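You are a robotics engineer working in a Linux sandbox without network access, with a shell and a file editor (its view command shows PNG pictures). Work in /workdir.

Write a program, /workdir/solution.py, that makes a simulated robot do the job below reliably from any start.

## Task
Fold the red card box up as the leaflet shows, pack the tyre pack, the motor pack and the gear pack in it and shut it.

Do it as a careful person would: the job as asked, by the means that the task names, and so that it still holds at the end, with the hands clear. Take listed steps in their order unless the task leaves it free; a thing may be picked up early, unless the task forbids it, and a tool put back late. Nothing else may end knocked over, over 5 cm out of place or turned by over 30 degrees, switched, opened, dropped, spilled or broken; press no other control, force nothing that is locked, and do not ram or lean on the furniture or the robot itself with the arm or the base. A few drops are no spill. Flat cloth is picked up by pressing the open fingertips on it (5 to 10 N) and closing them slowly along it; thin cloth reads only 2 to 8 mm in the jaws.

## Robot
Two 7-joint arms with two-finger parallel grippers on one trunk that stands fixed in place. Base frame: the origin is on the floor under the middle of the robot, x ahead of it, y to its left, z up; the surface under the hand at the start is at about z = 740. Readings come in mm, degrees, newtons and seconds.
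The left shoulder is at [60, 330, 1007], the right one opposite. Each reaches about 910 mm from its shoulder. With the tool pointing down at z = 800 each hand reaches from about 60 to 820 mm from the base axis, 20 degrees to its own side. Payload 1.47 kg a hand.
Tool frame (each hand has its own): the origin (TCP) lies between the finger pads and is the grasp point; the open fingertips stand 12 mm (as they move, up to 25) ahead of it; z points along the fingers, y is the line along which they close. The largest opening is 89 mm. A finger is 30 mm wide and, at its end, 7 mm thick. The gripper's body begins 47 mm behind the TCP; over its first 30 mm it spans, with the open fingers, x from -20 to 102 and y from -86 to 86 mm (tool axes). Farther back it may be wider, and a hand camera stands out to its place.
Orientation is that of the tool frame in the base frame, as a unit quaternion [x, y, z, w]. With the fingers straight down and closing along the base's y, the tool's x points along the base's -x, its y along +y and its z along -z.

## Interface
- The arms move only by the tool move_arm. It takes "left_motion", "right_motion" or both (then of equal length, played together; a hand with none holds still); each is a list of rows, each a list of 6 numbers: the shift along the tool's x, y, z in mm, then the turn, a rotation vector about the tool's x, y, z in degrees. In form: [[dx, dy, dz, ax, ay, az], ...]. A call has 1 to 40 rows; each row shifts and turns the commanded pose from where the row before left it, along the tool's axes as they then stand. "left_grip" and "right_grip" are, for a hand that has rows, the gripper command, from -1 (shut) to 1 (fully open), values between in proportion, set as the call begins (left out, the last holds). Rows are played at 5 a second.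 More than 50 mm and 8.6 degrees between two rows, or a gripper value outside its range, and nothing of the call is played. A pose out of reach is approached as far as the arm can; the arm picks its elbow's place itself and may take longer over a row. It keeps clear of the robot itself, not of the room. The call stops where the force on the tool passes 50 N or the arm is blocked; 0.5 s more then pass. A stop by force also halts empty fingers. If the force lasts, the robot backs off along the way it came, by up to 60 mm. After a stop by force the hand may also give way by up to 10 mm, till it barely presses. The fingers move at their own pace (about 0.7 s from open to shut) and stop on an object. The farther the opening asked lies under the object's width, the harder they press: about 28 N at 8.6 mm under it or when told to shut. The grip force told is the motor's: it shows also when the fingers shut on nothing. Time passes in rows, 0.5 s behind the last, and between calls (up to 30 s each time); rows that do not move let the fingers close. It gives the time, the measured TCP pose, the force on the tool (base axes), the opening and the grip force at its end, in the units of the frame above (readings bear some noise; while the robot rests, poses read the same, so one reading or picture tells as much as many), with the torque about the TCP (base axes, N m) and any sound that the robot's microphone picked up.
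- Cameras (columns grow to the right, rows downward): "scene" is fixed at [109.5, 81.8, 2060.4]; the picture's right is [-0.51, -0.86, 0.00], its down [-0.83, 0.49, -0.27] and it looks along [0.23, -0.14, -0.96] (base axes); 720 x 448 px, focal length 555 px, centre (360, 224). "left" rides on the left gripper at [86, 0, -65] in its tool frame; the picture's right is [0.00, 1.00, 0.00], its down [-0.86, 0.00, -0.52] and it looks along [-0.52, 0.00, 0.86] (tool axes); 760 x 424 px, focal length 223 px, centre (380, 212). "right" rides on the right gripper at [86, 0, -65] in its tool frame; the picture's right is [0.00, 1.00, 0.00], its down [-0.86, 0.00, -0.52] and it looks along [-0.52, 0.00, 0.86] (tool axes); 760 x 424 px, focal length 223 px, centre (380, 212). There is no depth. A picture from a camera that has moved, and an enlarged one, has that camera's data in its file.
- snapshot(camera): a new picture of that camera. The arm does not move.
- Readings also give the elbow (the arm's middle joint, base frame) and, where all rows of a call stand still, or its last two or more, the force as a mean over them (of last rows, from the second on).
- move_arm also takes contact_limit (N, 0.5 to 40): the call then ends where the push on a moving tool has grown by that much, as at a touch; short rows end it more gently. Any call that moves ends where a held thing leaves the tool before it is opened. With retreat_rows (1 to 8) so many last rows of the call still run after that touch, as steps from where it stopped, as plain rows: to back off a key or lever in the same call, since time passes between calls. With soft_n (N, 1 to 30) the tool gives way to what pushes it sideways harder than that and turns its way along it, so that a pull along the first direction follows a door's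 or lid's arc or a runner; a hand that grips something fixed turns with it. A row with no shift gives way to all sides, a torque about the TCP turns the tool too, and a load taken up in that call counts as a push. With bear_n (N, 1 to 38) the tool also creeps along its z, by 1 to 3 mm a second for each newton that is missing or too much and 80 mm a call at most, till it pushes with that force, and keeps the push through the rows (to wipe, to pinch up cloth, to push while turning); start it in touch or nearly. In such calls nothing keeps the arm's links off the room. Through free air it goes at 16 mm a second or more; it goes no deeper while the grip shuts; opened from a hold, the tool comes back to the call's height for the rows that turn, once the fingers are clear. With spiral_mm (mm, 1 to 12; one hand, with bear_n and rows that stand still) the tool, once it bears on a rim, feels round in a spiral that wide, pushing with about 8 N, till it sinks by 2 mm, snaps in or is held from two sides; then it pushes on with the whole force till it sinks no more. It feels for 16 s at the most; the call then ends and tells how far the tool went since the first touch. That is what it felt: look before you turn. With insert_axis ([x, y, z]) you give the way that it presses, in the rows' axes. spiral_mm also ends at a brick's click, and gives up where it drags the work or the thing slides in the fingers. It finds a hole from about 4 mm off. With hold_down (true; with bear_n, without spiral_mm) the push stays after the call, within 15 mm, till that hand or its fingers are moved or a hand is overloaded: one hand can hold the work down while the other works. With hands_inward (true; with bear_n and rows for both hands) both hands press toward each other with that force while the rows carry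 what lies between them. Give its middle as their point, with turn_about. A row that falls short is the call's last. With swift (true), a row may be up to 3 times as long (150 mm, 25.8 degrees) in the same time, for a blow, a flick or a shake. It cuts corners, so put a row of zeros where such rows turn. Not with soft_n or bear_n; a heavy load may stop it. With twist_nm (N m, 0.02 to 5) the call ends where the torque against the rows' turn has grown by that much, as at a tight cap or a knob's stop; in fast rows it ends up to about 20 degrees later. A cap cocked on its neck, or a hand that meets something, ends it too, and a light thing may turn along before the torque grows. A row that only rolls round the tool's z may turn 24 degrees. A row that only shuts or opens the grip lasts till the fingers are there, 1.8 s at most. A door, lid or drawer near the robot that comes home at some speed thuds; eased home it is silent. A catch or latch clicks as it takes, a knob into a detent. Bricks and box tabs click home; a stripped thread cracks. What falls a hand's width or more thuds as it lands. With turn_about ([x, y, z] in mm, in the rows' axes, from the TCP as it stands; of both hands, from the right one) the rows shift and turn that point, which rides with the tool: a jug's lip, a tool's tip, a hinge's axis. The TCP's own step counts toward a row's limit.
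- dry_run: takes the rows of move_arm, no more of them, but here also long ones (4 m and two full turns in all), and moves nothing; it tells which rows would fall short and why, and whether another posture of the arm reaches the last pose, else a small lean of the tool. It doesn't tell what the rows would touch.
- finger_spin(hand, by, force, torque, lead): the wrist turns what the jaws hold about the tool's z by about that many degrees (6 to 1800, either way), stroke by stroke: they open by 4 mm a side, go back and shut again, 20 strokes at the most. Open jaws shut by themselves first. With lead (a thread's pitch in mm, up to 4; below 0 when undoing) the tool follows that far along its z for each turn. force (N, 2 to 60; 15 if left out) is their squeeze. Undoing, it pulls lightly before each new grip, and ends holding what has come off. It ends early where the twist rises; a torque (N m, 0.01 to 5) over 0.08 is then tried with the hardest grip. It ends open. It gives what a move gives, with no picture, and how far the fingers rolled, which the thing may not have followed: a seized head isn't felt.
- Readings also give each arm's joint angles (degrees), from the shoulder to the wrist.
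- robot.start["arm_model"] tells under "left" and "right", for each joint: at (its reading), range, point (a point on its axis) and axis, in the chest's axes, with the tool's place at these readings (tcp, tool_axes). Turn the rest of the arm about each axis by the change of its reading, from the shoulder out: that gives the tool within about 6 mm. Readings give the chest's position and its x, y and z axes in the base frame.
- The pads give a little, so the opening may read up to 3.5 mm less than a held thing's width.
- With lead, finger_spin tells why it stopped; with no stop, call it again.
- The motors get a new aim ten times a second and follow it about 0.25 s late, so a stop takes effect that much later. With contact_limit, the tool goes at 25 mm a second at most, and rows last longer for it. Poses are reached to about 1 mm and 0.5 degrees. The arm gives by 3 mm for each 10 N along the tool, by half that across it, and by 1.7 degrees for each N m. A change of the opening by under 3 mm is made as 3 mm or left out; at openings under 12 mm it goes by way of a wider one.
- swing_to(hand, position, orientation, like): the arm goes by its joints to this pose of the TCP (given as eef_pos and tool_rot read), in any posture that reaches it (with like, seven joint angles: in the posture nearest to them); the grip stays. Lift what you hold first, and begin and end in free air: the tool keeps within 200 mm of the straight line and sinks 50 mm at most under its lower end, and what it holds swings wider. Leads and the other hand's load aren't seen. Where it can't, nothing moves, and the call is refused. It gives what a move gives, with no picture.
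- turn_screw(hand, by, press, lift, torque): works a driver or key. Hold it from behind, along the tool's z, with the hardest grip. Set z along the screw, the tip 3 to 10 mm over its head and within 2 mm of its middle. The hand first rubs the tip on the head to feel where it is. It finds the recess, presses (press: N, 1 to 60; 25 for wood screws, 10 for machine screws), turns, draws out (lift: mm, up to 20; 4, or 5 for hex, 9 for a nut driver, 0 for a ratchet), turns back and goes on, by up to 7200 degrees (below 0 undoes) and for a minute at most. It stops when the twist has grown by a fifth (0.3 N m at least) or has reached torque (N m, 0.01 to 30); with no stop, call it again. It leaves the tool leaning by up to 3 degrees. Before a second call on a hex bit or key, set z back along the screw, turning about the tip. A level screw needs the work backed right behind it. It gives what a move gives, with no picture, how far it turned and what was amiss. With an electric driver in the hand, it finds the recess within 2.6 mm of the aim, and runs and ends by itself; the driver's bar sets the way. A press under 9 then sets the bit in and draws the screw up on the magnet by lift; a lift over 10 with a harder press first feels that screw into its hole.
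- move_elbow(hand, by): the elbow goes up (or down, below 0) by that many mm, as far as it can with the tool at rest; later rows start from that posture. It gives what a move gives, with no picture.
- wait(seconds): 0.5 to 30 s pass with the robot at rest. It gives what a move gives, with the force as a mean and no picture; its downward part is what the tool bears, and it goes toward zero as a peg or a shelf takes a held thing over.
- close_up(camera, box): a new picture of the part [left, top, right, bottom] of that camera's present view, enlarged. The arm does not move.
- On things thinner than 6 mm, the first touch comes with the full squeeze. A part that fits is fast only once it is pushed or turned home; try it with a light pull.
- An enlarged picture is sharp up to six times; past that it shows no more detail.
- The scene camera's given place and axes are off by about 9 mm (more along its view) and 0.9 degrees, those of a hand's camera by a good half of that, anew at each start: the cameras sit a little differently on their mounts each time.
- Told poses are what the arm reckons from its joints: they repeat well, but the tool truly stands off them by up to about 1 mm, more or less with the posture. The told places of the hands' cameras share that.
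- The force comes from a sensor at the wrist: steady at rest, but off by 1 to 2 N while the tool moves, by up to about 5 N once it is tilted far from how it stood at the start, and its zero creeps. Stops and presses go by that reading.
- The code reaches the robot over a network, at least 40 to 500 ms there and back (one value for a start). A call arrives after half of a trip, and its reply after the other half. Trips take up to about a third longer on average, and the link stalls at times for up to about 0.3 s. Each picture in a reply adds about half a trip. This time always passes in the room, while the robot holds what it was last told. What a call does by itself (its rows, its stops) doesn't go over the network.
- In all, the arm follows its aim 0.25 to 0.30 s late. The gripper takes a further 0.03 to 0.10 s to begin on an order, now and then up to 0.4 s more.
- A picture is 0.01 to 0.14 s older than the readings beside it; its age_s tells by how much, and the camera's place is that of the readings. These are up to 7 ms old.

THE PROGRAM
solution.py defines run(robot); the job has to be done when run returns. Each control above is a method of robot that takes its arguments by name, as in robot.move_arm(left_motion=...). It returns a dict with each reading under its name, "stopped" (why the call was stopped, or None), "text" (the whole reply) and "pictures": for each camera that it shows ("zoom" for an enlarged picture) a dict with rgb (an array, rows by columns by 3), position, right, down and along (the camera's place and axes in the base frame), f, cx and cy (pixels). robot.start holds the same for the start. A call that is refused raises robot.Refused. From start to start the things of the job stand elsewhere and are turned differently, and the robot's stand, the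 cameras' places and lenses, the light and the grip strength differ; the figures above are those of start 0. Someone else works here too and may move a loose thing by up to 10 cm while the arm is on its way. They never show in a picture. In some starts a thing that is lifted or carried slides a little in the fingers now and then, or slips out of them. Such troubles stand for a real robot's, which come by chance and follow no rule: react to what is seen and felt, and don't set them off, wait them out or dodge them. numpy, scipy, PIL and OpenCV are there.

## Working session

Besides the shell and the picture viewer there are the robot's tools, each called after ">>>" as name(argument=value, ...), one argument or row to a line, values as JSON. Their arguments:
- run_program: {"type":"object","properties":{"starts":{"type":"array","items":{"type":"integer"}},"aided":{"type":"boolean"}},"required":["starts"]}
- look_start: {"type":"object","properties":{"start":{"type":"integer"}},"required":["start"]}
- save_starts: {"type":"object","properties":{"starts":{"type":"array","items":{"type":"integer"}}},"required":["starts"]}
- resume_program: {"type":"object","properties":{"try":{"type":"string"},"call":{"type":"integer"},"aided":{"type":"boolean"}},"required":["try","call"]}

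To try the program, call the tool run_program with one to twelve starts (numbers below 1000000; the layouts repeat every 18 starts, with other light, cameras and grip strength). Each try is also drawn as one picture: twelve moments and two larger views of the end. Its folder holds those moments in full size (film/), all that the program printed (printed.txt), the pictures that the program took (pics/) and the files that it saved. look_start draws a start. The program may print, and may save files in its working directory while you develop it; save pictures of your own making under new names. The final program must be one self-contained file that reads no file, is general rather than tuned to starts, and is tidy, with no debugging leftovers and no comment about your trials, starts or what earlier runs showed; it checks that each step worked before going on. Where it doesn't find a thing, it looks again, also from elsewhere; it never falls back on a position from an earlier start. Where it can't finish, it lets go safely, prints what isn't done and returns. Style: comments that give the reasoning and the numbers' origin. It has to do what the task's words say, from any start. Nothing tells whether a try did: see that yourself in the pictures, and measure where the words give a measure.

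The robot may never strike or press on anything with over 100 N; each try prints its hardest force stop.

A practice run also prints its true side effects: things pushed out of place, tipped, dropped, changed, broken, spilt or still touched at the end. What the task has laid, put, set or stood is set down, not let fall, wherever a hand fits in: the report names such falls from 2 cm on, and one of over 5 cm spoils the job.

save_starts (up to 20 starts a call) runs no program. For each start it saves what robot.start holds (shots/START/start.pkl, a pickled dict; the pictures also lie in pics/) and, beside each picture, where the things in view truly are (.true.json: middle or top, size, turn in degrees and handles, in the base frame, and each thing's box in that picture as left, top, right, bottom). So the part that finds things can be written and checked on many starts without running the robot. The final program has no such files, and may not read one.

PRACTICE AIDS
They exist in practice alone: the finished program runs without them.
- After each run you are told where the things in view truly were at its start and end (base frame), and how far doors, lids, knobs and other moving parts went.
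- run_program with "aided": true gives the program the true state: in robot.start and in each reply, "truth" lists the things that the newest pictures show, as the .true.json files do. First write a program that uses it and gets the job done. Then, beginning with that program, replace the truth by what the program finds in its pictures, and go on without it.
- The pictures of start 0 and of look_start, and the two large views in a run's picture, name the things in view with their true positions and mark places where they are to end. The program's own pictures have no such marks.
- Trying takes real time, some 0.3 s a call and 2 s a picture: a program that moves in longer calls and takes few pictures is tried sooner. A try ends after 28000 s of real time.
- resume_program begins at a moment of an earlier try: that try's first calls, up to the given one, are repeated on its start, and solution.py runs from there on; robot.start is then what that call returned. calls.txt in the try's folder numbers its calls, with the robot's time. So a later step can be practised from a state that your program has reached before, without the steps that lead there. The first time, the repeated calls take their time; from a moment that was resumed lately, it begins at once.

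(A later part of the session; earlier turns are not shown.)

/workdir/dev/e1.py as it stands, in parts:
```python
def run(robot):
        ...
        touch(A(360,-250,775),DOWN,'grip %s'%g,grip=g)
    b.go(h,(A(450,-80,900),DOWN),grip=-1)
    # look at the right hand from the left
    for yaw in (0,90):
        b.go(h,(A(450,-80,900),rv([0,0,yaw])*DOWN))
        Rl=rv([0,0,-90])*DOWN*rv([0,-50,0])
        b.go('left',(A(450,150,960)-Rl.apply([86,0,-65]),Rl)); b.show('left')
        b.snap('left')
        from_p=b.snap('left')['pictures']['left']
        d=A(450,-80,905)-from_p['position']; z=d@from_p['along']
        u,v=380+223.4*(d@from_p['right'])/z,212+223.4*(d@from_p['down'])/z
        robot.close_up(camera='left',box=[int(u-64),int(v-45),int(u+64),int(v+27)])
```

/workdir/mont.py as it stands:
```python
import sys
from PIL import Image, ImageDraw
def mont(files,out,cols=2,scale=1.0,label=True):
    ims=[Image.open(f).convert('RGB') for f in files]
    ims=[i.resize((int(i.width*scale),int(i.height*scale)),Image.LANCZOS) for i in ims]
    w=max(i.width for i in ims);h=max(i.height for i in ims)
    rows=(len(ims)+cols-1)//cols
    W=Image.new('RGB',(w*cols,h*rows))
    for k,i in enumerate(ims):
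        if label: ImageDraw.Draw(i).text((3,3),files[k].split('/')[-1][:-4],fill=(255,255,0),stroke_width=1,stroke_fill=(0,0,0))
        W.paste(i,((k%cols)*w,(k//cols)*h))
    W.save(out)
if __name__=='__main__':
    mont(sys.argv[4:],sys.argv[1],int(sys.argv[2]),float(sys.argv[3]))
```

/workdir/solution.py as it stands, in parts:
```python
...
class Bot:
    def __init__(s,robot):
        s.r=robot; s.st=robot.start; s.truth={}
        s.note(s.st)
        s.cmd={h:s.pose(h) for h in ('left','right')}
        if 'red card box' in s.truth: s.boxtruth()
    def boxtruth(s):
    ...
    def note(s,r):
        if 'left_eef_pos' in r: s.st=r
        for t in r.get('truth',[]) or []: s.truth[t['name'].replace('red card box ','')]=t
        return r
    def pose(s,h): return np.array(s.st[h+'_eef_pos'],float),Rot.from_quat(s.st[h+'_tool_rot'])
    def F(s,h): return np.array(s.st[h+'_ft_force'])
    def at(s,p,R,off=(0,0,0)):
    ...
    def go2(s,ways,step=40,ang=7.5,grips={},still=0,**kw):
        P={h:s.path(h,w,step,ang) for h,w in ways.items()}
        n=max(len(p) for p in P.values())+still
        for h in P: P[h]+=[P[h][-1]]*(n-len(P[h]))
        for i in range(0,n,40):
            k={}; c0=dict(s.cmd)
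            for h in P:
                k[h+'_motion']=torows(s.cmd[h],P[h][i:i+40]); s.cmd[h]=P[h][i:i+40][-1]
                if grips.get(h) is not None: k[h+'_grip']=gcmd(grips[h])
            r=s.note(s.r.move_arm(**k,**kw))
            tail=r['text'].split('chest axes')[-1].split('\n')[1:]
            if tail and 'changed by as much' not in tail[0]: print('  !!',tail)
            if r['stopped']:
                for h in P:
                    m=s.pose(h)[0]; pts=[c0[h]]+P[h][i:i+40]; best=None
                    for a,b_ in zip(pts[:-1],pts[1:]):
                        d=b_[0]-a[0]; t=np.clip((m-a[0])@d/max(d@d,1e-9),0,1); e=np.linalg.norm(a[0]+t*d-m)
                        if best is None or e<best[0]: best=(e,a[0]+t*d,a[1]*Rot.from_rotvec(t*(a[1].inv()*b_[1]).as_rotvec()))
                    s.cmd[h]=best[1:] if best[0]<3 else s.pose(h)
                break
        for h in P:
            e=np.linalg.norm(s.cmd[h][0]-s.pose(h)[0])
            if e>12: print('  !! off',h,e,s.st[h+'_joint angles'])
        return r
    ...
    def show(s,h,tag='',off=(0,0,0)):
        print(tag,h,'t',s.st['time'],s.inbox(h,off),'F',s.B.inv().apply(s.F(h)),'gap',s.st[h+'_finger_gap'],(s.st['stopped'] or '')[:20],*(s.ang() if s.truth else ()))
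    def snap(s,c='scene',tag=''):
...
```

View /workdir/pics/a.png

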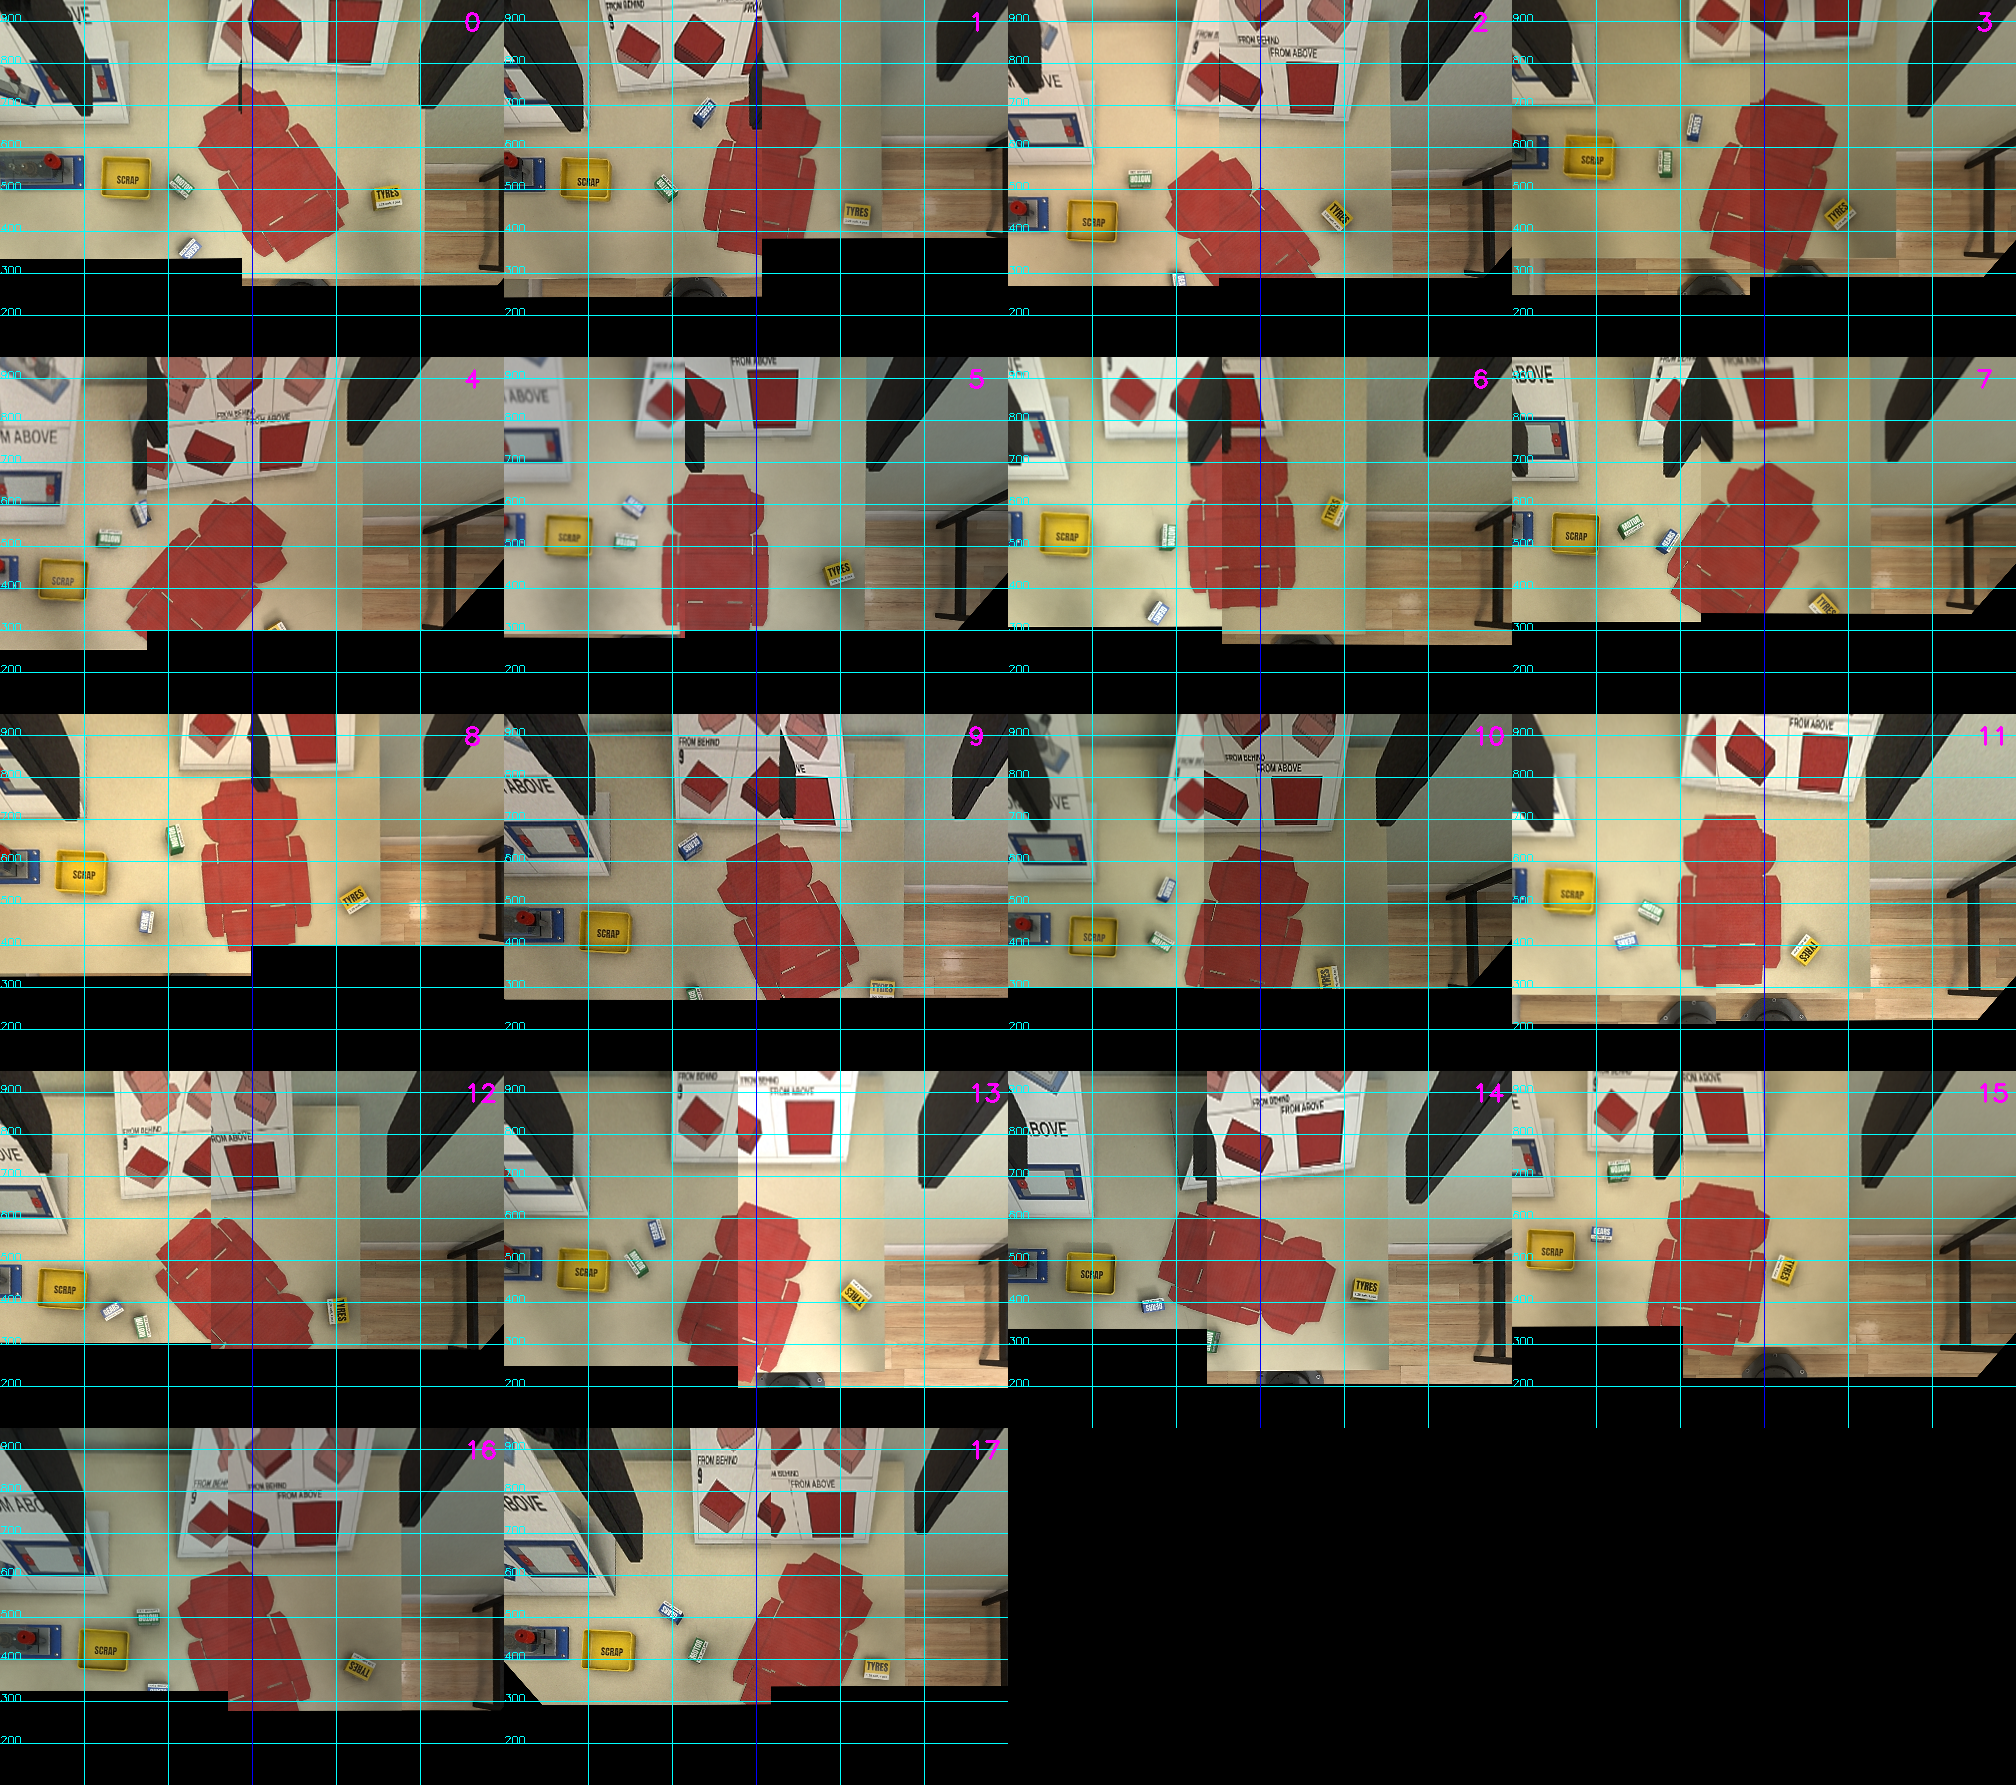

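```bash
cd /workdir/dev; cat > lib1.py <<'E'
import numpy as np, time, json
from scipy.spatial.transform import Rotation as Rot
np.set_printoptions(precision=1,suppress=True,linewidth=200)
A=lambda *a: np.array(a,float)
def rv(v): return Rot.from_rotvec(np.array(v,float),degrees=True)
def RZ(a): return rv([0,0,a])
sin=lambda a: np.sin(np.radians(a))
cos=lambda a: np.cos(np.radians(a))
DOWN=Rot.from_quat([0,1,0,0])
SIDE={'right':1,'left':-1}
OTHER={'right':'left','left':'right'}
def tipz(gap): return np.sqrt(55**2-(gap/2-9)**2)-29.8
def gcmd(gap): return float(np.clip(gap/88.8*2-1,-1,1))
def rot(q): return rv([-q[5],q[4],0])*RZ(q[3])*DOWN
def unrot(p,R,near):
    z=-R.apply([0,0,1]); a=np.degrees(np.arctan2(np.hypot(z[0],z[1]),z[2]))
    l=z[:2]/max(np.hypot(z[0],z[1]),1e-9)*a
    psi=(rv([l[1],-l[0],0])*R*DOWN.inv()).as_rotvec(degrees=True)[2]
    return np.r_[p,psi+360*np.round((near-psi)/360),l]
def torows(a,poses):
    rows=[]; Ra=rot(a)
    for b in poses:
        Rb=rot(b)
        rows.append([float(x) for x in np.r_[Ra.inv().apply(b[:3]-a[:3]),(Ra.inv()*Rb).as_rotvec(degrees=True)]]); a,Ra=b,Rb
    return rows
SHORT={'right':'R','left':'L','front':'f','back':'b','side':'S','ear':'E','wall':'W','lid':'Lid','wing':'Wg','inner':'in','top':'top','flap':'Fl'}
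class Bot:
    def __init__(s,robot):
        s.r=robot; s.st=robot.start; s.truth={}
        s.note(s.st)
        s.cmd={}
        for h in SIDE:
            s.cmd[h]=A(0,0,0,-SIDE[h]*(s.st[h+'_joint angles'][6]+150),0,0); s.cmd[h]=s.pose(h)
        if 'red card box' in s.truth: s.boxtruth()
    def boxtruth(s):
        t=s.truth['red card box']; s.o=A(t['centre'][0],t['centre'][1],740); s.yaw=t['yaw']; s.B=RZ(t['yaw'])
    def note(s,r):
        if 'left_eef_pos' in r: s.st=r
        for t in r.get('truth',[]) or []: s.truth[t['name'].replace('red card box ','')]=t
        return r
    def pose(s,h): return unrot(s.st[h+'_eef_pos'],Rot.from_quat(s.st[h+'_tool_rot']),s.cmd[h][3])
    def F(s,h): return s.B.inv().apply(s.st[h+'_ft_force'])*[SIDE[h],1,1]
    def at(s,h,p,psi=0,lean=(0,0),off=None):
        "pose (right-hand wording, mirrored for the left) that puts tool point off at box point p"
        m=SIDE[h]; off=A(0,0,tipz(0)) if off is None else A(*off)*[1,m,1]
        l=s.B.apply([lean[0]*m,lean[1],0])
        q=A(0,0,0,s.yaw+90-m*psi,l[0],l[1])
        q[:3]=s.o+s.B.apply(A(*p)*[m,1,1])-rot(q).apply(off)
        return q
    def inbox(s,h,off=None):
        m=SIDE[h]; off=A(0,0,tipz(s.st[h+'_finger_gap'])) if off is None else A(*off)*[1,m,1]
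        q=s.pose(h); return s.B.inv().apply(q[:3]+rot(q).apply(off)-s.o)*[m,1,1]
    def path(s,h,way,step,ang):
        if isinstance(way,np.ndarray): way=[way]
        c=s.cmd[h]; poses=[]
        for b in way:
            d=b-c; n=int(max(1,np.ceil(np.linalg.norm(d[:3])/step-1e-6),np.ceil((abs(d[3])+np.hypot(d[4],d[5]))/ang-1e-6)))
            poses+=[c+d*k/n for k in range(1,n+1)]; c=b
        return poses
    def go(s,h,way,step=40,ang=8.3,grip=None,still=0,**kw):
        return s.go2({h:way},step,ang,{h:grip},still,**kw)
    def go2(s,ways,step=40,ang=8.3,grips={},still=0,**kw):
        P={h:s.path(h,w,step,ang) for h,w in ways.items()}
        n=max(len(p) for p in P.values())+still
        for h in P: P[h]+=[P[h][-1]]*(n-len(P[h]))
        for i in range(0,n,40):
            k={}; c0=dict(s.cmd)
            for h in P:
                k[h+'_motion']=torows(s.cmd[h],P[h][i:i+40]); s.cmd[h]=P[h][i:i+40][-1]
                if grips.get(h) is not None: k[h+'_grip']=gcmd(grips[h])
            r=s.note(s.r.move_arm(**k,**kw))
            tail=r['text'].split('chest axes')[-1].split('\n')[1:]
            if tail and 'changed by as much' not in tail[0]: print('  !!',tail)
            if r['stopped']:
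                for h in P:
                    m=s.pose(h)[:3]; pts=[c0[h]]+P[h][i:i+40]; best=None
                    for a,b_ in zip(pts[:-1],pts[1:]):
                        d=b_-a; t=np.clip((m-a[:3])@d[:3]/max(d[:3]@d[:3],1e-9),0,1); e=np.linalg.norm(a[:3]+t*d[:3]-m)
                        if best is None or e<best[0]: best=(e,a+t*d)
                    s.cmd[h]=best[1] if best[0]<3 else s.pose(h)
                break
        for h in P:
            e=np.linalg.norm(s.cmd[h][:3]-s.pose(h)[:3])
            if e>12: print('  !! off',h,round(e),s.st[h+'_joint angles'])
        return r
    def moved(s,h,d): return s.cmd[h]+np.r_[s.B.apply(A(*d)*[SIDE[h],1,1]),0,0,0]
    def shift(s,h,d,**kw): return s.go(h,s.moved(h,d),**kw)
    def hold(s,h,n=20):
        ax=rot(s.cmd[h]).inv().apply([0,0,-1])
        r=s.note(s.r.move_arm(**{h+'_motion':[[0]*6]*3},bear_n=n,hold_down=True,insert_axis=[float(x) for x in ax]))
        s.cmd[h]=s.pose(h)
    def wait(s,t): s.note(s.r.wait(seconds=t))
    def ang(s):
        t=s.truth['red card box']
        return ' '.join('%s=%.0f'%(''.join(SHORT[w] for w in k.split()),t['now']) for k,t in sorted(s.truth.items()) if 'now' in t and abs(t['now'])>1.5)+' box %.0f %.0f %.0f %s'%(*t['centre'][:2],t['yaw'],t['tilt'] or '')
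    def show(s,h,tag='',off=None,j=False):
        print(tag,h[0],'t%.0f'%s.st['time'],s.inbox(h,off),'F',s.F(h),'g',s.st[h+'_finger_gap'],'STOP' if s.st['stopped'] else '',s.ang() if s.truth else '',np.round(s.st[h+'_joint angles']).astype(int) if j else '')
    def snap(s,c='scene'): return s.note(s.r.snapshot(camera=c))
    def zoom(s,c='scene',p=(0,40,20),half=170):
        q=s.r.start['pictures']['scene'] if c=='scene' and 'pictures' in s.r.start and 'scene' in s.r.start['pictures'] else s.r.snapshot(camera=c)['pictures'][c]
        d=s.o+s.B.apply(p)-q['position']; z=d@q['along']; u,v=q['cx']+q['f']*(d@q['right'])/z,q['cy']+q['f']*(d@q['down'])/z; w=q['f']*half/z
        H,W=q['rgb'].shape[:2]
        return s.note(s.r.close_up(camera=c,box=[int(max(0,u-w*1.6)),int(max(0,v-w)),int(min(W,u+w*1.6)),int(min(H,v+w))]))
E
cat > steps.py <<'E'
def drag(b,h,to,yaw,n=8):
    b.boxtruth()
    d=yaw-b.yaw
    b.go(h,[b.at(h,(0,20,120),90,off=(0,0,tipz(88))),b.at(h,(0,20,10),90,off=(0,0,tipz(88)))],grip=88.8,still=1)
    b.shift(h,(0,0,-12),step=2,contact_limit=3)
    b.shift(h,(0,0,-n/6.5),still=1); b.show(h,'press')
    z=b.cmd[h][2]
    b.o=A(to[0],to[1],740); b.yaw=yaw; b.B=RZ(yaw)
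    q=b.at(h,(0,20,10),90,off=(0,0,tipz(88))); q[2]=z
    b.go(h,q,step=10,ang=4,still=1); b.show(h,'dragged')
    b.shift(h,(0,0,120)); b.boxtruth()
def park(b,h): return b.at(h,(230,-60,200),20)
def take_hold(b,h,p,lean,n=25,psi=0):
    b.go(h,[b.at(h,(p[0],p[1],110),psi,lean),b.at(h,(p[0],p[1],14),psi,lean)],grip=0,still=1)
    b.hold(h,n); b.show(h,'hold',j=True); b.boxtruth()
def side(b,h):
    G=70; E=(0,-G/2,tipz(G)); pre=7; L=41
    at=lambda x,z,l: b.at(h,(x,0,z),0,(l,0),E)
    b.go(h,[at(133,70,4),at(133,5,4)],grip=G,still=1)
    b.shift(h,(0,0,-15),step=2,contact_limit=2); b.show(h,'table',E,j=True)
    z0=b.inbox(h,E)[2]
    b.go(h,at(127.5-pre,z0,4),step=4,still=1)
    b.go(h,[at(86.5+(L-pre)*cos(a),z0+(L-pre*.5)*sin(a),4) for a in range(6,50,6)],step=8); b.show(h,'arc',E)
    P=lambda a,r=29: at(86.5+r*cos(a)+2*sin(a),1.5+r*sin(a)-2*cos(a),35)
    b.go(h,[at(136,30,20),at(138,5,35),at(118,5,35)],step=12); b.show(h,'under',E)
    b.go(h,[P(a,31 if a<60 else 28) for a in range(20,141,10)],step=8,still=1); b.show(h,'over',E,j=True)
    b.wait(10)
    b.go(h,[P(a) for a in range(120,59,-20)]+[at(120,80,20)],step=20); b.show(h,'free',E)
def ear(b,h,front,end=150):
    m=-1 if front else 1
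    def P(a,r=30,s=16,z=22):
        return b.at(h,(88-r*sin(a)+s*cos(a),m*(58.3+r*cos(a)+s*sin(a)),z),0,(8,0))
    b.go(h,[P(-15,z=80),P(-15)],grip=0,still=1)
    for a in range(0,end+1,30):
        b.go(h,[P(x) for x in (a-20,a-10,a) if x>-15],step=10,still=1); b.show(h,'ear%d'%a)
    b.wait(10)
    b.go(h,[P(a) for a in range(end-20,49,-20)]+[P(50,z=90)],step=20); b.show(h,'free')
def let_go(b,h):
    b.go(h,[b.moved(h,(0,0,110)),park(b,h)])
E
cat > e3.py <<'E'
def run(robot):
    b=Bot(robot)
    b.go2({h:park(b,h) for h in SIDE}); b.show('left',j=True); b.show('right',j=True)
    drag(b,'right',(455,60),-80)
    drag(b,'right',(455,60),-90)
    b.go('right',park(b,'right'))
    take_hold(b,'left',(30,10),(25,0))
    side(b,'right')
    let_go(b,'left')
    take_hold(b,'right',(0,20),(15,15))
    side(b,'left')
    b.boxtruth()
    ear(b,'left',True)
    b.zoom()
    let_go(b,'right')
    take_hold(b,'left',(0,20),(15,15))
    ear(b,'right',True)
    b.zoom()
E
cat lib1.py steps.py e3.py > ../solution.py
```

```text
(no output)
```

>>> run_program(
  starts=[5],
  aided=true,
)

```text
start 5: the program ran to its end; ended at 168 s after 57 calls; force stops 1, the hardest at 50 N; side effects: post box is still touched; picture: runs/010_start5/film.png
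truly, at the start (base frame, mm): red card box middle [422.0, 102.0, 741.0], turned -90.0 degrees; tyre pack middle [435.0, -186.0, 751.0], turned -72.0 degrees; red card box inside top [424.0, 102.0, 743.0], turned -90.0 degrees; motor pack middle [506.0, 319.0, 752.0], turned 82.0 degrees; gear pack middle [587.0, 300.0, 750.0], turned -127.0 degrees; red card box right side middle [421.0, -5.0, 741.0], turned to 0.0 degrees (shut 90.0, open 0.0); red card box right back ear middle [503.0, -5.0, 741.0], turned to 0.0 degrees (shut 90.0, open 0.0); red card box right front ear middle [337.0, -4.0, 741.0], turned to -0.0 degrees (shut 90.0, open 0.0); red card box right lid wing middle [583.0, 4.0, 741.0], turned to 0.0 degrees (shut 90.0, open 0.0); red card box back wall middle [504.0, 102.0, 741.0], turned to -0.0 degrees (shut 90.0, open 0.0); red card box front wall middle [340.0, 103.0, 741.0], turned to -0.0 degrees (shut 90.0, open 0.0); red card box lid middle [581.0, 101.0, 741.0], turned to -0.0 degrees (shut 90.0, open 0.0); scrap tray middle [520.0, 450.0, 751.0], turned -93.0 degrees; red card box wall top middle [316.0, 103.0, 741.0], turned to -0.0 degrees (shut 90.0, open 0.0); red thumb nut middle [540.0, 587.0, 791.0], turned -90.0 degrees; red card box inner wall middle [292.0, 103.0, 741.0], turned to -0.0 degrees (shut 90.0, open 0.0)
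truly, at the end (base frame, mm): red card box middle [475.0, 52.0, 741.0], turned -78.0 degrees; tyre pack middle [435.0, -186.0, 751.0], turned -72.0 degrees; red card box inside top [477.0, 52.0, 743.0], turned -78.0 degrees; motor pack middle [506.0, 319.0, 752.0], turned 82.0 degrees; gear pack middle [587.0, 300.0, 750.0], turned -127.0 degrees; red card box left side middle [456.0, 140.0, 762.0], turned to 79.8 degrees (shut 90.0, open 0.0); red card box back wall middle [556.0, 70.0, 741.0], turned to 0.1 degrees (shut 90.0, open 0.0); red card box front wall middle [395.0, 34.0, 742.0], turned to 0.0 degrees (shut 90.0, open 0.0); red card box left back ear middle [535.0, 158.0, 761.0], turned to -1.0 degrees (shut 90.0, open 0.0); red card box left front ear middle [375.0, 119.0, 762.0], turned to 6.9 degrees (shut 90.0, open 0.0); red card box right front ear middle [416.0, -70.0, 744.0], turned to 0.0 degrees (shut 90.0, open 0.0); red card box wall top middle [372.0, 29.0, 742.0], turned to 0.0 degrees (shut 90.0, open 0.0); red card box right side middle [498.0, -53.0, 744.0], turned to 6.5 degrees (shut 90.0, open 0.0); red card box inner wall middle [349.0, 24.0, 742.0], turned to 0.9 degrees (shut 90.0, open 0.0); red card box right back ear middle [578.0, -35.0, 744.0], turned to 0.9 degrees (shut 90.0, open 0.0); red card box lid middle [631.0, 86.0, 742.0], turned to -0.0 degrees (shut 90.0, open 0.0)
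truly, parts that move: red card box right side turns from 90 (shut) to 0 (open) degrees: 0 at the start, 0 to 6.5 on the way, 6.5 at the end; red card box right back ear turns from 90 (shut) to 0 (open) degrees: 0 at the start, 0 to 2.5 on the way, 0.9 at the end; red card box right front ear turns from 90 (shut) to 0 (open) degrees: -0 at the start, -0 to -0 on the way, 0 at the end; red card box right lid wing turns from 90 (shut) to 0 (open) degrees: 0 at the start, 0 to 0 on the way, 0 at the end; red card box back wall turns from 90 (shut) to 0 (open) degrees: -0 at the start, -0 to 3 on the way, 0.1 at the end; red card box front wall turns from 90 (shut) to 0 (open) degrees: -0 at the start, -10.7 to -0 on the way, 0 at the end; red card box lid turns from 90 (shut) to 0 (open) degrees: -0 at the start, -0.1 to -0 on the way, -0 at the end; red card box wall top turns from 90 (shut) to 0 (open) degrees: -0 at the start, -0 to 3.4 on the way, 0 at the end
4 Wtop=2 box 448 76 -87 2 
ear90 l t115 [ 62.5 -85.3  20.2] F [ 14.8 -20.4  13.5] g 0.0  bW=3 fW=-11 inW=5 LbE=-4 LfE=18 LS=123 RbE=2 RS=4 Wtop=3 box 456 71 -84 3 
  !! off left 13 [-60.7, 31.5, 82.6, 148.8, -46.2, 34.3, -117.6]
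ear120 l t116 [ 58.8 -70.4  20. ] F [ 15.6 -23.7  14.2] g 0.0  bW=3 fW=-11 inW=5 LbE=-4 LfE=18 LS=123 RbE=2 RS=4 Wtop=3 box 466 66 -83 3 
  !! ['stops so far: 1, the hardest at 50 N', 'stopped in row 4 (right hand): the force on the tool passed its limit at 50 N (the readings are from after the stop); the commanded pose is now the measured one']
ear150 l t118 [ 61.  -55.3  21.3] F [0.7 0.7 0.1] g 0.0 STOP LfE=6 LS=106 RS=6 box 470 58 -80  
  !! ['stops so far: 1, the hardest at 50 N']
free l t132 [ 75.6 -89.3  89.2] F [0.6 0.1 0.1] g 0.0  LfE=7 LS=80 RS=6 box 473 54 -77  
  !! ['stops so far: 1, the hardest at 50 N']
  !! ['stops so far: 1, the hardest at 50 N']
hold l t140 [-0.8 20.4  6.1] F [ 7.3 -4.6 21. ] g 0.0  LfE=7 LS=80 RS=6 box 474 53 -77  [ -38   53   65  119  -37   49 -131]
  !! ['stops so far: 1, the hardest at 50 N']
  !! off right 12 [-20.4, 20.2, 50.3, 137.3, -19.1, 26.4, -147.5]
  !! ['stops so far: 1, the hardest at 50 N']
  !! off right 13 [-19.5, 19.9, 50.4, 137.8, -19.3, 25.9, -146.2]
ear0 r t145 [107.9 -75.6  19.2] F [ 0.5  0.5 -0.4] g 0.0  LfE=7 LS=80 RS=6 box 474 53 -77  
  !! ['stops so far: 1, the hardest at 50 N']
  !! off right 13 [-16.6, 20.3, 49.8, 137.3, -20.2, 25.8, -143.3]
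ear30 r t146 [ 91.1 -79.1  19. ] F [-0.2  0.1 -0.2] g 0.0  LfE=7 LS=80 RS=6 box 475 53 -77  
  !! ['stops so far: 1, the hardest at 50 N']
  !! off right 13 [-13.0, 22.0, 48.2, 134.7, -21.8, 26.8, -140.4]
ear60 r t148 [ 74.2 -73.7  19.5] F [ 0.2  0.5 -0.7] g 0.0  LfE=7 LS=80 RS=6 box 475 53 -77  
  !! ['stops so far: 1, the hardest at 50 N']
  !! off right 14 [-9.8, 24.5, 46.3, 131.0, -23.5, 28.4, -138.5]
ear90 r t150 [ 62.2 -60.5  19.6] F [0.2 0.3 0.2] g 0.0  LfE=7 LS=80 RS=6 box 475 52 -77  
  !! ['stops so far: 1, the hardest at 50 N']
  !! off right 14 [-8.1, 27.0, 44.7, 127.0, -24.6, 30.2, -138.3]
ear120 r t152 [ 58.6 -43.2  19.9] F [-0.1  0.1 -0.2] g 0.0  LfE=7 LS=80 RS=6 box 475 52 -78  
  !! ['stops so far: 1, the hardest at 50 N']
  !! off right 14 [-8.1, 28.9, 43.9, 124.0, -25.0, 31.8, -139.6]
ear150 r t154 [ 64.5 -26.4  21.2] F [-0.1  0.3 -0.3] g 0.0  LfE=7 LS=80 RS=6 box 475 52 -78  
  !! ['stops so far: 1, the hardest at 50 N']
free r t167 [ 79.3 -78.9  87.1] F [ 0.1  0.2 -0.1] g 0.0  LfE=7 LS=80 RS=6 box 475 52 -78
```

```bash
cd /workdir/runs/010_start5; cat printed.txt | cut -c1-200 | head -24; cd pics; python3 /workdir/mont.py /workdir/pics/a.png 2 .8 *_zoom.png
```

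```text
 l t10 [229.5 -59.2 213.2] F [-0.2  0.1  0.1] g 88.8   box 422 102 -90  [   7  -34   -6  147   -4   66 -156]
 r t10 [230.6 -60.1 212. ] F [ 0.   0.2 -0.1] g 88.8   box 422 102 -90  [  27  -20    6  138    2   62 -128]
press r t17 [ 0.6 20.4  2.9] F [ 0.7 -0.4  2. ] g 88.8   box 422 103 -90  
dragged r t19 [ 0.4 20.7  2.9] F [-0.5  0.6  2.1] g 88.8   box 433 88 -88  
press r t27 [ 0.3 20.3  2.8] F [-0.3  0.   2.1] g 88.8   box 433 87 -88  
dragged r t29 [ 0.8 20.2  2.6] F [-1.3 -0.3  2.9] g 88.8   box 441 76 -88  
hold l t38 [30.2 12.1  3.1] F [ 4.6 -5.2 19.1] g 0.0   box 441 75 -88  [ 140  -30 -123  142   -4   14 -162]
table r t43 [133.6  -0.5   0.4] F [-0.3  0.3 -0.1] g 70.0 STOP  box 441 75 -88  [  23   23   14  126   -5   30 -141]
arc r t47 [109.2   0.1  27.9] F [ 0.4  0.3 -0.4] g 70.0  RS=4 box 441 75 -88  
under r t50 [118.9   0.    5.7] F [ 2.1 -0.3  2.9] g 70.4   box 442 75 -88  
over r t54 [67.   0.3 21.4] F [0.1 0.1 0.1] g 70.0  RS=4 box 442 75 -88  [ -26   40   60  133   -9   10 -151]
free r t68 [120.8   1.6  79.6] F [ 0.1  0.2 -0.2] g 70.0  RS=4 box 442 75 -89  
hold r t75 [-0.8 22.2  6.1] F [ 5.6 -4.3 17.5] g 0.0  RS=4 box 443 76 -89  [  -2   50   48  100  -19   48 -134]
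table l t79 [133.5  -1.    0.1] F [ 0.4 -0.8  4. ] g 70.8 STOP RS=4 box 444 77 -88  [  45   13  -23  142   20   25 -173]
arc l t84 [115.5  -0.7  27.3] F [10.3  0.3  3.6] g 72.4  LS=43 RS=4 box 444 77 -88  
under l t88 [118.7  -1.2   4.5] F [2.9 0.8 0.1] g 70.4  LS=20 RS=4 box 444 77 -88  
over l t92 [67.8 -0.3 22.7] F [6.8 0.3 4.5] g 70.8  LS=134 RS=4 box 445 77 -88  [ -68   56   74  143  -49   24 -136]
free l t106 [120.2  -0.2  78.6] F [1.1 0.2 0.5] g 70.0  LS=80 RS=4 box 445 77 -88  
ear0 l t110 [104.5 -88.2  20.8] F [ 1.2  0.5 -0.2] g 0.0  LfE=4 LS=80 RS=4 box 445 78 -88  
ear30 l t111 [ 87.5 -93.2  21. ] F [ 2.8 -1.5  0.5] g 0.0  LfE=17 LS=97 RS=4 box 445 78 -88  
ear60 l t113 [ 73.7 -91.   20.7] F [10.2 -7.5  5.4] g 0.0  bW=2 fW=-8 inW=3 LfE=18 LS=116 RbE=2 RS=4 Wtop=2 box 448 76 -87 2 
ear90 l t115 [ 62.5 -85.3  20.2] F [ 14.8 -20.4  13.5] g 0.0  bW=3 fW=-11 inW=5 LbE=-4 LfE=18 LS=123 RbE=2 RS=4 Wtop=3 box 456 71 -84 3 
  !! off left 13 [-60.7, 31.5, 82.6, 148.8, -46.2, 34.3, -117.6]
ear120 l t116 [ 58.8 -70.4  20. ] F [ 15.6 -23.7  14.2] g 0.0  bW=3 fW=-11 inW=5 LbE=-4 LfE=18 LS=123 RbE=2 RS=4 Wtop=3 box 466 66 -83 3 
```

View /workdir/pics/a.png

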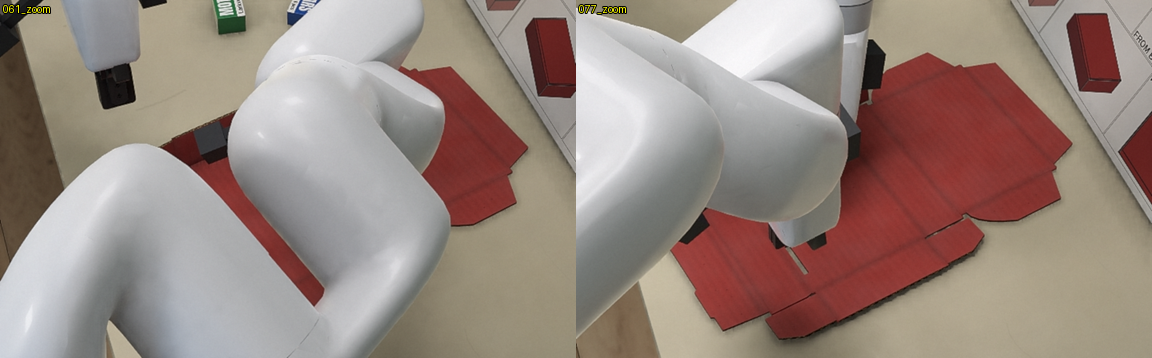

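```bash
cd /workdir/dev; python3 - <<'E'
s=open('lib1.py').read()
s=s.replace("""            tail=r['text'].split('chest axes')[-1].split('\\n')[1:]
""","""            tail=[t[:150] for t in r['text'].split('chest axes')[-1].split('\\n')[1:] if not t.startswith('stops so far')]
""")
s=s.replace("""    def hold(s,h,n=20):
        ax=rot(s.cmd[h]).inv().apply([0,0,-1])
        r=s.note(s.r.move_arm(**{h+'_motion':[[0]*6]*3},bear_n=n,hold_down=True,insert_axis=[float(x) for x in ax]))
        s.cmd[h]=s.pose(h)""","""    def hold(s,h,n=20,rows=6):
        ax=rot(s.cmd[h]).inv().apply([0,0,-1])
        r=s.note(s.r.move_arm(**{h+'_motion':[[0]*6]*rows},bear_n=n,hold_down=True,insert_axis=[float(x) for x in ax]))
        s.cmd[h]=s.pose(h)
    def sync(s,h):
        s.note(s.r.move_arm(**{h+'_motion':[[0]*6]*2})); s.cmd[h]=s.pose(h)""")
open('lib1.py','w').write(s)
E
cat > steps.py <<'E'
def drag(b,h,to,yaw,n=8):
    b.boxtruth()
    b.go(h,[b.at(h,(0,20,60),90,off=(0,0,tipz(88))),b.at(h,(0,20,8),90,off=(0,0,tipz(88)))],grip=88.8,still=1)
    b.hold(h,n); b.show(h,'press')
    z=b.cmd[h][2]
    b.o=A(to[0],to[1],740); b.yaw=yaw; b.B=RZ(yaw)
    q=b.at(h,(0,20,10),90,off=(0,0,tipz(88))); q[2]=z
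    b.go(h,q,step=8,ang=2,still=1,bear_n=n); b.show(h,'dragged')
    b.cmd[h]=b.pose(h)
    b.shift(h,(0,0,60)); b.sync(h); b.boxtruth()
def park(b,h): return b.at(h,(230,-60,200),20)
def take_hold(b,h,p,lean,n=25,psi=0):
    b.go(h,[b.at(h,(p[0],p[1],110),psi,lean),b.at(h,(p[0],p[1],12),psi,lean)],grip=0,still=1)
    b.hold(h,n); b.show(h,'hold',j=True); b.boxtruth()
def let_go(b,h):
    b.shift(h,(0,0,110)); b.sync(h); b.go(h,park(b,h))
def side(b,h):
    G=70; E=(0,-G/2,tipz(G)); pre=8; L=41
    at=lambda x,z,l: b.at(h,(x,0,z),0,(l,0),E)
    b.go(h,[at(133,70,4),at(133,5,4)],grip=G,still=1)
    b.shift(h,(0,0,-15),step=2,contact_limit=2); b.show(h,'table',E,j=True)
    z0=b.inbox(h,E)[2]-.6
    for k in range(4):
        b.go(h,[at(133,z0,4),at(127.5-pre,z0,4)],step=5,still=1); b.show(h,'pre',E)
        b.go(h,[at(86.5+(L-pre)*cos(a),z0+(L-pre*.5)*sin(a),4) for a in range(6,44,6)],step=8); b.show(h,'arc',E)
        if b.F(h)[0]>3: break
        b.go(h,[at(135,30,4),at(133,5,4)],step=12)
    P=lambda a,r=29: at(86.5+r*cos(a)+2*sin(a),1.5+r*sin(a)-2*cos(a),35)
    b.go(h,[at(136,30,20),at(138,4,35),at(118,4,35)],step=12); b.show(h,'under',E)
    b.go(h,[P(a,31 if a<60 else 28) for a in range(20,141,10)],step=8,still=1); b.show(h,'over',E,j=True)
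    b.wait(10)
    b.go(h,[P(a) for a in range(120,59,-20)]+[at(120,80,20)],step=20); b.show(h,'free',E)
def ear(b,h,front,end=140,tilt=7):
    m=-1 if front else 1
    def P(a,r=36,z=24,up=0):
        v=rv([0,tilt,0]).apply([-r*sin(a),m*(58.3+r*cos(a)),z])+[86.5,0,1.5+up]
        return b.at(h,v,a if front else 180-a,(tilt,0))
    b.go(h,[P(0,up=50),P(0)],grip=30,still=1); b.show(h,'straddle')
    b.go(h,P(0),grip=0,still=2); b.show(h,'grip',j=True)
    for a in (30,60,90,120,end):
        b.go(h,[P(x) for x in np.linspace(a-30 if a<end else 120,a,5)[1:]],still=1); b.show(h,'ear%d'%a); print('     T',b.st[h+'_wrist_torque'])
    b.wait(10)
    b.go(h,[P(a) for a in np.linspace(end,85,8)[1:]]);
    b.go(h,P(85),grip=25,still=2)
    b.go(h,P(85,up=60)); b.show(h,'free',j=True)
E
cat > e3.py <<'E'
def run(robot):
    b=Bot(robot)
    b.go2({h:park(b,h) for h in SIDE})
    drag(b,'right',(455,60),-90,8)
    drag(b,'right',(455,60),-75,8)
    drag(b,'right',(455,60),-90,16)
    b.go('right',park(b,'right'))
    take_hold(b,'left',(30,10),(25,0))
    side(b,'right')
    let_go(b,'left')
    take_hold(b,'right',(30,20),(15,25),psi=180)
    side(b,'left')
    b.boxtruth()
    ear(b,'left',True)
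    b.go('left',park(b,'left'))
    let_go(b,'right')
    b.zoom()
    take_hold(b,'left',(30,20),(15,25),psi=180)
    ear(b,'right',True)
    b.zoom()
E
cat lib1.py steps.py e3.py > ../solution.py
cat > /workdir/p.sh <<'E'
#!/bin/bash
# head of the newest run's printed text that the tool reply cuts off
d=$(ls -d /workdir/runs/* | tail -1); n=$(stat -c %s $d/printed.txt); head -c $(( n>2900 ? n-2900 : 0 )) $d/printed.txt | cut -c1-220; echo
cd $d/pics; f=$(ls *.png | grep -v '^000' | tail -${1:-4}); [ -n "$f" ] && python3 /workdir/mont.py /workdir/pics/a.png ${3:-2} ${2:-0.8} $f
E
chmod +x /workdir/p.sh
```

```text
(no output)
```

>>> run_program(
  starts=[5],
  aided=true,
)

```text
start 5: the program ran to its end; ended at 203 s after 71 calls; force stops 0; side effects: post box is still touched; picture: runs/011_start5/film.png
truly, at the start (base frame, mm): red card box middle [422.0, 102.0, 741.0], turned -90.0 degrees; tyre pack middle [435.0, -186.0, 751.0], turned -72.0 degrees; red card box inside top [424.0, 102.0, 743.0], turned -90.0 degrees; motor pack middle [506.0, 319.0, 752.0], turned 82.0 degrees; gear pack middle [587.0, 300.0, 750.0], turned -127.0 degrees; red card box right side middle [421.0, -5.0, 741.0], turned to 0.0 degrees (shut 90.0, open 0.0); red card box right back ear middle [503.0, -5.0, 741.0], turned to 0.0 degrees (shut 90.0, open 0.0); red card box right front ear middle [337.0, -4.0, 741.0], turned to -0.0 degrees (shut 90.0, open 0.0); red card box right lid wing middle [583.0, 4.0, 741.0], turned to 0.0 degrees (shut 90.0, open 0.0); red card box back wall middle [504.0, 102.0, 741.0], turned to -0.0 degrees (shut 90.0, open 0.0); red card box front wall middle [340.0, 103.0, 741.0], turned to -0.0 degrees (shut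 90.0, open 0.0); red card box lid middle [581.0, 101.0, 741.0], turned to -0.0 degrees (shut 90.0, open 0.0); scrap tray middle [520.0, 450.0, 751.0], turned -93.0 degrees; red card box wall top middle [316.0, 103.0, 741.0], turned to -0.0 degrees (shut 90.0, open 0.0); red thumb nut middle [540.0, 587.0, 791.0], turned -90.0 degrees; red card box inner wall middle [292.0, 103.0, 741.0], turned to -0.0 degrees (shut 90.0, open 0.0)
truly, at the end (base frame, mm): red card box middle [458.0, 66.0, 741.0], turned -85.0 degrees; tyre pack middle [435.0, -186.0, 751.0], turned -72.0 degrees; red card box inside top [459.0, 66.0, 743.0], turned -85.0 degrees; motor pack middle [506.0, 319.0, 752.0], turned 82.0 degrees; gear pack middle [587.0, 300.0, 750.0], turned -127.0 degrees; red card box left side middle [450.0, 155.0, 762.0], turned to 79.7 degrees (shut 90.0, open 0.0); red card box back wall middle [540.0, 73.0, 741.0], turned to 0.2 degrees (shut 90.0, open 0.0); red card box left back ear middle [531.0, 163.0, 761.0], turned to -0.3 degrees (shut 90.0, open 0.0); red card box right front ear middle [402.0, -5.0, 766.0], turned to 82.5 degrees (shut 90.0, open 0.0); red card box left front ear middle [391.0, 125.0, 766.0], turned to 82.8 degrees (shut 90.0, open 0.0); red card box right side middle [466.0, -24.0, 762.0], turned to 79.9 degrees (shut 90.0, open 0.0); red card box front wall middle [376.0, 58.0, 742.0], turned to 0.0 degrees (shut 90.0, open 0.0); red card box wall top middle [352.0, 56.0, 742.0], turned to -0.0 degrees (shut 90.0, open 0.0); red card box right back ear middle [547.0, -17.0, 761.0], turned to -0.7 degrees (shut 90.0, open 0.0); red card box lid middle [616.0, 79.0, 742.0], turned to -0.1 degrees (shut 90.0, open 0.0); red card box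 inner wall middle [329.0, 54.0, 742.0], turned to -0.0 degrees (shut 90.0, open 0.0)
truly, parts that move: red card box right side turns from 90 (shut) to 0 (open) degrees: 0 at the start, 0 to 134.6 on the way, 79.9 at the end; red card box right back ear turns from 90 (shut) to 0 (open) degrees: 0 at the start, -0.8 to 0.2 on the way, -0.7 at the end; red card box right front ear turns from 90 (shut) to 0 (open) degrees: -0 at the start, -0.8 to 139 on the way, 82.5 at the end; red card box right lid wing turns from 90 (shut) to 0 (open) degrees: 0 at the start, 0 to 0.1 on the way, 0.1 at the end; red card box back wall turns from 90 (shut) to 0 (open) degrees: -0 at the start, -0 to 0.3 on the way, 0.2 at the end; red card box front wall turns from 90 (shut) to 0 (open) degrees: -0 at the start, -0 to 0.1 on the way, 0 at the end; red card box lid turns from 90 (shut) to 0 (open) degrees: -0 at the start, -0.1 to -0 on the way, -0.1 at the end; red card box wall top turns from 90 (shut) to 0 (open) degrees: -0 at the start, -0 to -0 on the way, -0 at the end
5  
arc l t100 [116.9  -0.2  24.7] F [ 9.9 -0.1  2.3] g 72.4  LS=38 RS=80 box 455 67 -85  
under l t102 [119.6  -0.1   3.8] F [4.1 0.6 0.3] g 70.8  LS=17 RS=80 box 456 67 -85  
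over l t106 [66.4  0.2 23.1] F [3.8 1.2 3.1] g 70.8  LS=134 RS=80 box 456 67 -85  [ -60   42   71  145  -19   14 -154]
free l t120 [120.3  -1.3  80.5] F [1.2 0.6 0. ] g 70.0  LS=80 RS=80 box 456 67 -85  
straddle l t122 [ 89.3 -95.3  25.5] F [0.5 0.4 0.4] g 30.0  LS=80 RS=80 box 456 67 -85  
grip l t124 [ 89.2 -94.5  25.6] F [2.5 0.3 0.4] g 3.2  LS=84 RS=80 box 456 67 -85  [ -80   15  103  157  -20   24 -133]
ear30 l t126 [ 71.3 -89.8  27.9] F [3.6 0.7 1.8] g 3.2  LfE=30 LS=83 RS=80 box 456 67 -85  
     T [0.07, 0.02, 0.06]
ear60 l t128 [ 58.  -76.7  29.6] F [2.7 0.7 1.2] g 3.2  LfE=60 LS=83 RS=80 box 456 67 -85  
     T [0.0, -0.02, -0.01]
ear90 l t130 [ 52.7 -58.6  30.1] F [0.8 2.3 2. ] g 2.8  LfE=90 LS=83 RS=80 box 456 67 -85  
     T [-0.04, 0.1, -0.09]
ear120 l t132 [ 57.6 -40.2  29.4] F [-0.6  2.3  1.7] g 2.8  LfE=120 LS=83 RS=80 box 456 67 -85  
     T [-0.15, 0.04, -0.06]
ear140 l t134 [ 65.7 -30.5  28.5] F [-0.5  3.4  0. ] g 2.8  LfE=140 LS=83 RS=80 box 456 68 -85  
     T [-0.14, 0.01, -0.05]
free l t150 [ 52.6 -61.6  89.9] F [1.1 0.3 0. ] g 24.8  LfE=83 LS=80 RS=80 box 456 68 -84  [-38 -18  69 144  34  43 -85]
  !! off right 15 [12.6, 36.5, 23.9, 88.0, 11.7, 72.8, 25.1]
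hold l t171 [28.9 20.3  8.8] F [ 6.6 -5.9 23.2] g 0.0  LfE=83 LS=80 RS=80 box 456 67 -84  [-17  39  40 110   0  56  24]
straddle r t174 [ 88.9 -95.4  25.4] F [-0.2  0.4 -0.3] g 30.0  LfE=83 LS=80 RS=80 box 457 66 -85  
grip r t176 [ 89.4 -94.9  25.8] F [ 0.2  0.5 -0.6] g 2.8  LfE=83 LS=80 RS=83 box 457 66 -85  [   4   11   37  141   -2   26 -144]
ear30 r t178 [ 71.7 -89.7  27.8] F [1.4 1.7 0.1] g 2.8  LfE=83 LS=80 RfE=29 RS=83 box 457 66 -85  
     T [-0.04, 0.0, 0.02]
ear60 r t180 [ 58.5 -76.4  29.7] F [ 0.9  1.3 -1.1] g 2.8  LfE=83 LS=80 RfE=60 RS=83 box 457 66 -85  
     T [0.01, 0.03, 0.05]
ear90 r t182 [ 53.3 -58.8  30.2] F [ 0.9  2.1 -1.4] g 3.2  LfE=83 LS=80 RfE=89 RS=83 box 457 66 -85  
     T [0.07, -0.04, 0.09]
ear120 r t184 [ 58.4 -40.   29.6] F [ 0.6  2.9 -0.2] g 3.2  LfE=83 LS=80 RfE=119 RS=83 box 457 66 -85  
     T [0.07, 0.0, 0.11]
ear140 r t186 [ 66.2 -30.5  28.5] F [ 0.7  2.7 -0.4] g 3.2  LfE=83 LS=80 RfE=139 RS=83 box 457 66 -85  
     T [-0.01, -0.04, 0.1]
free r t202 [ 53.4 -62.1  89.5] F [ 0.4 -0.1 -0.2] g 24.8  LfE=83 LS=80 RfE=82 RS=80 box 458 66 -85  [ 19   9  24 129   4  40 -61]
```

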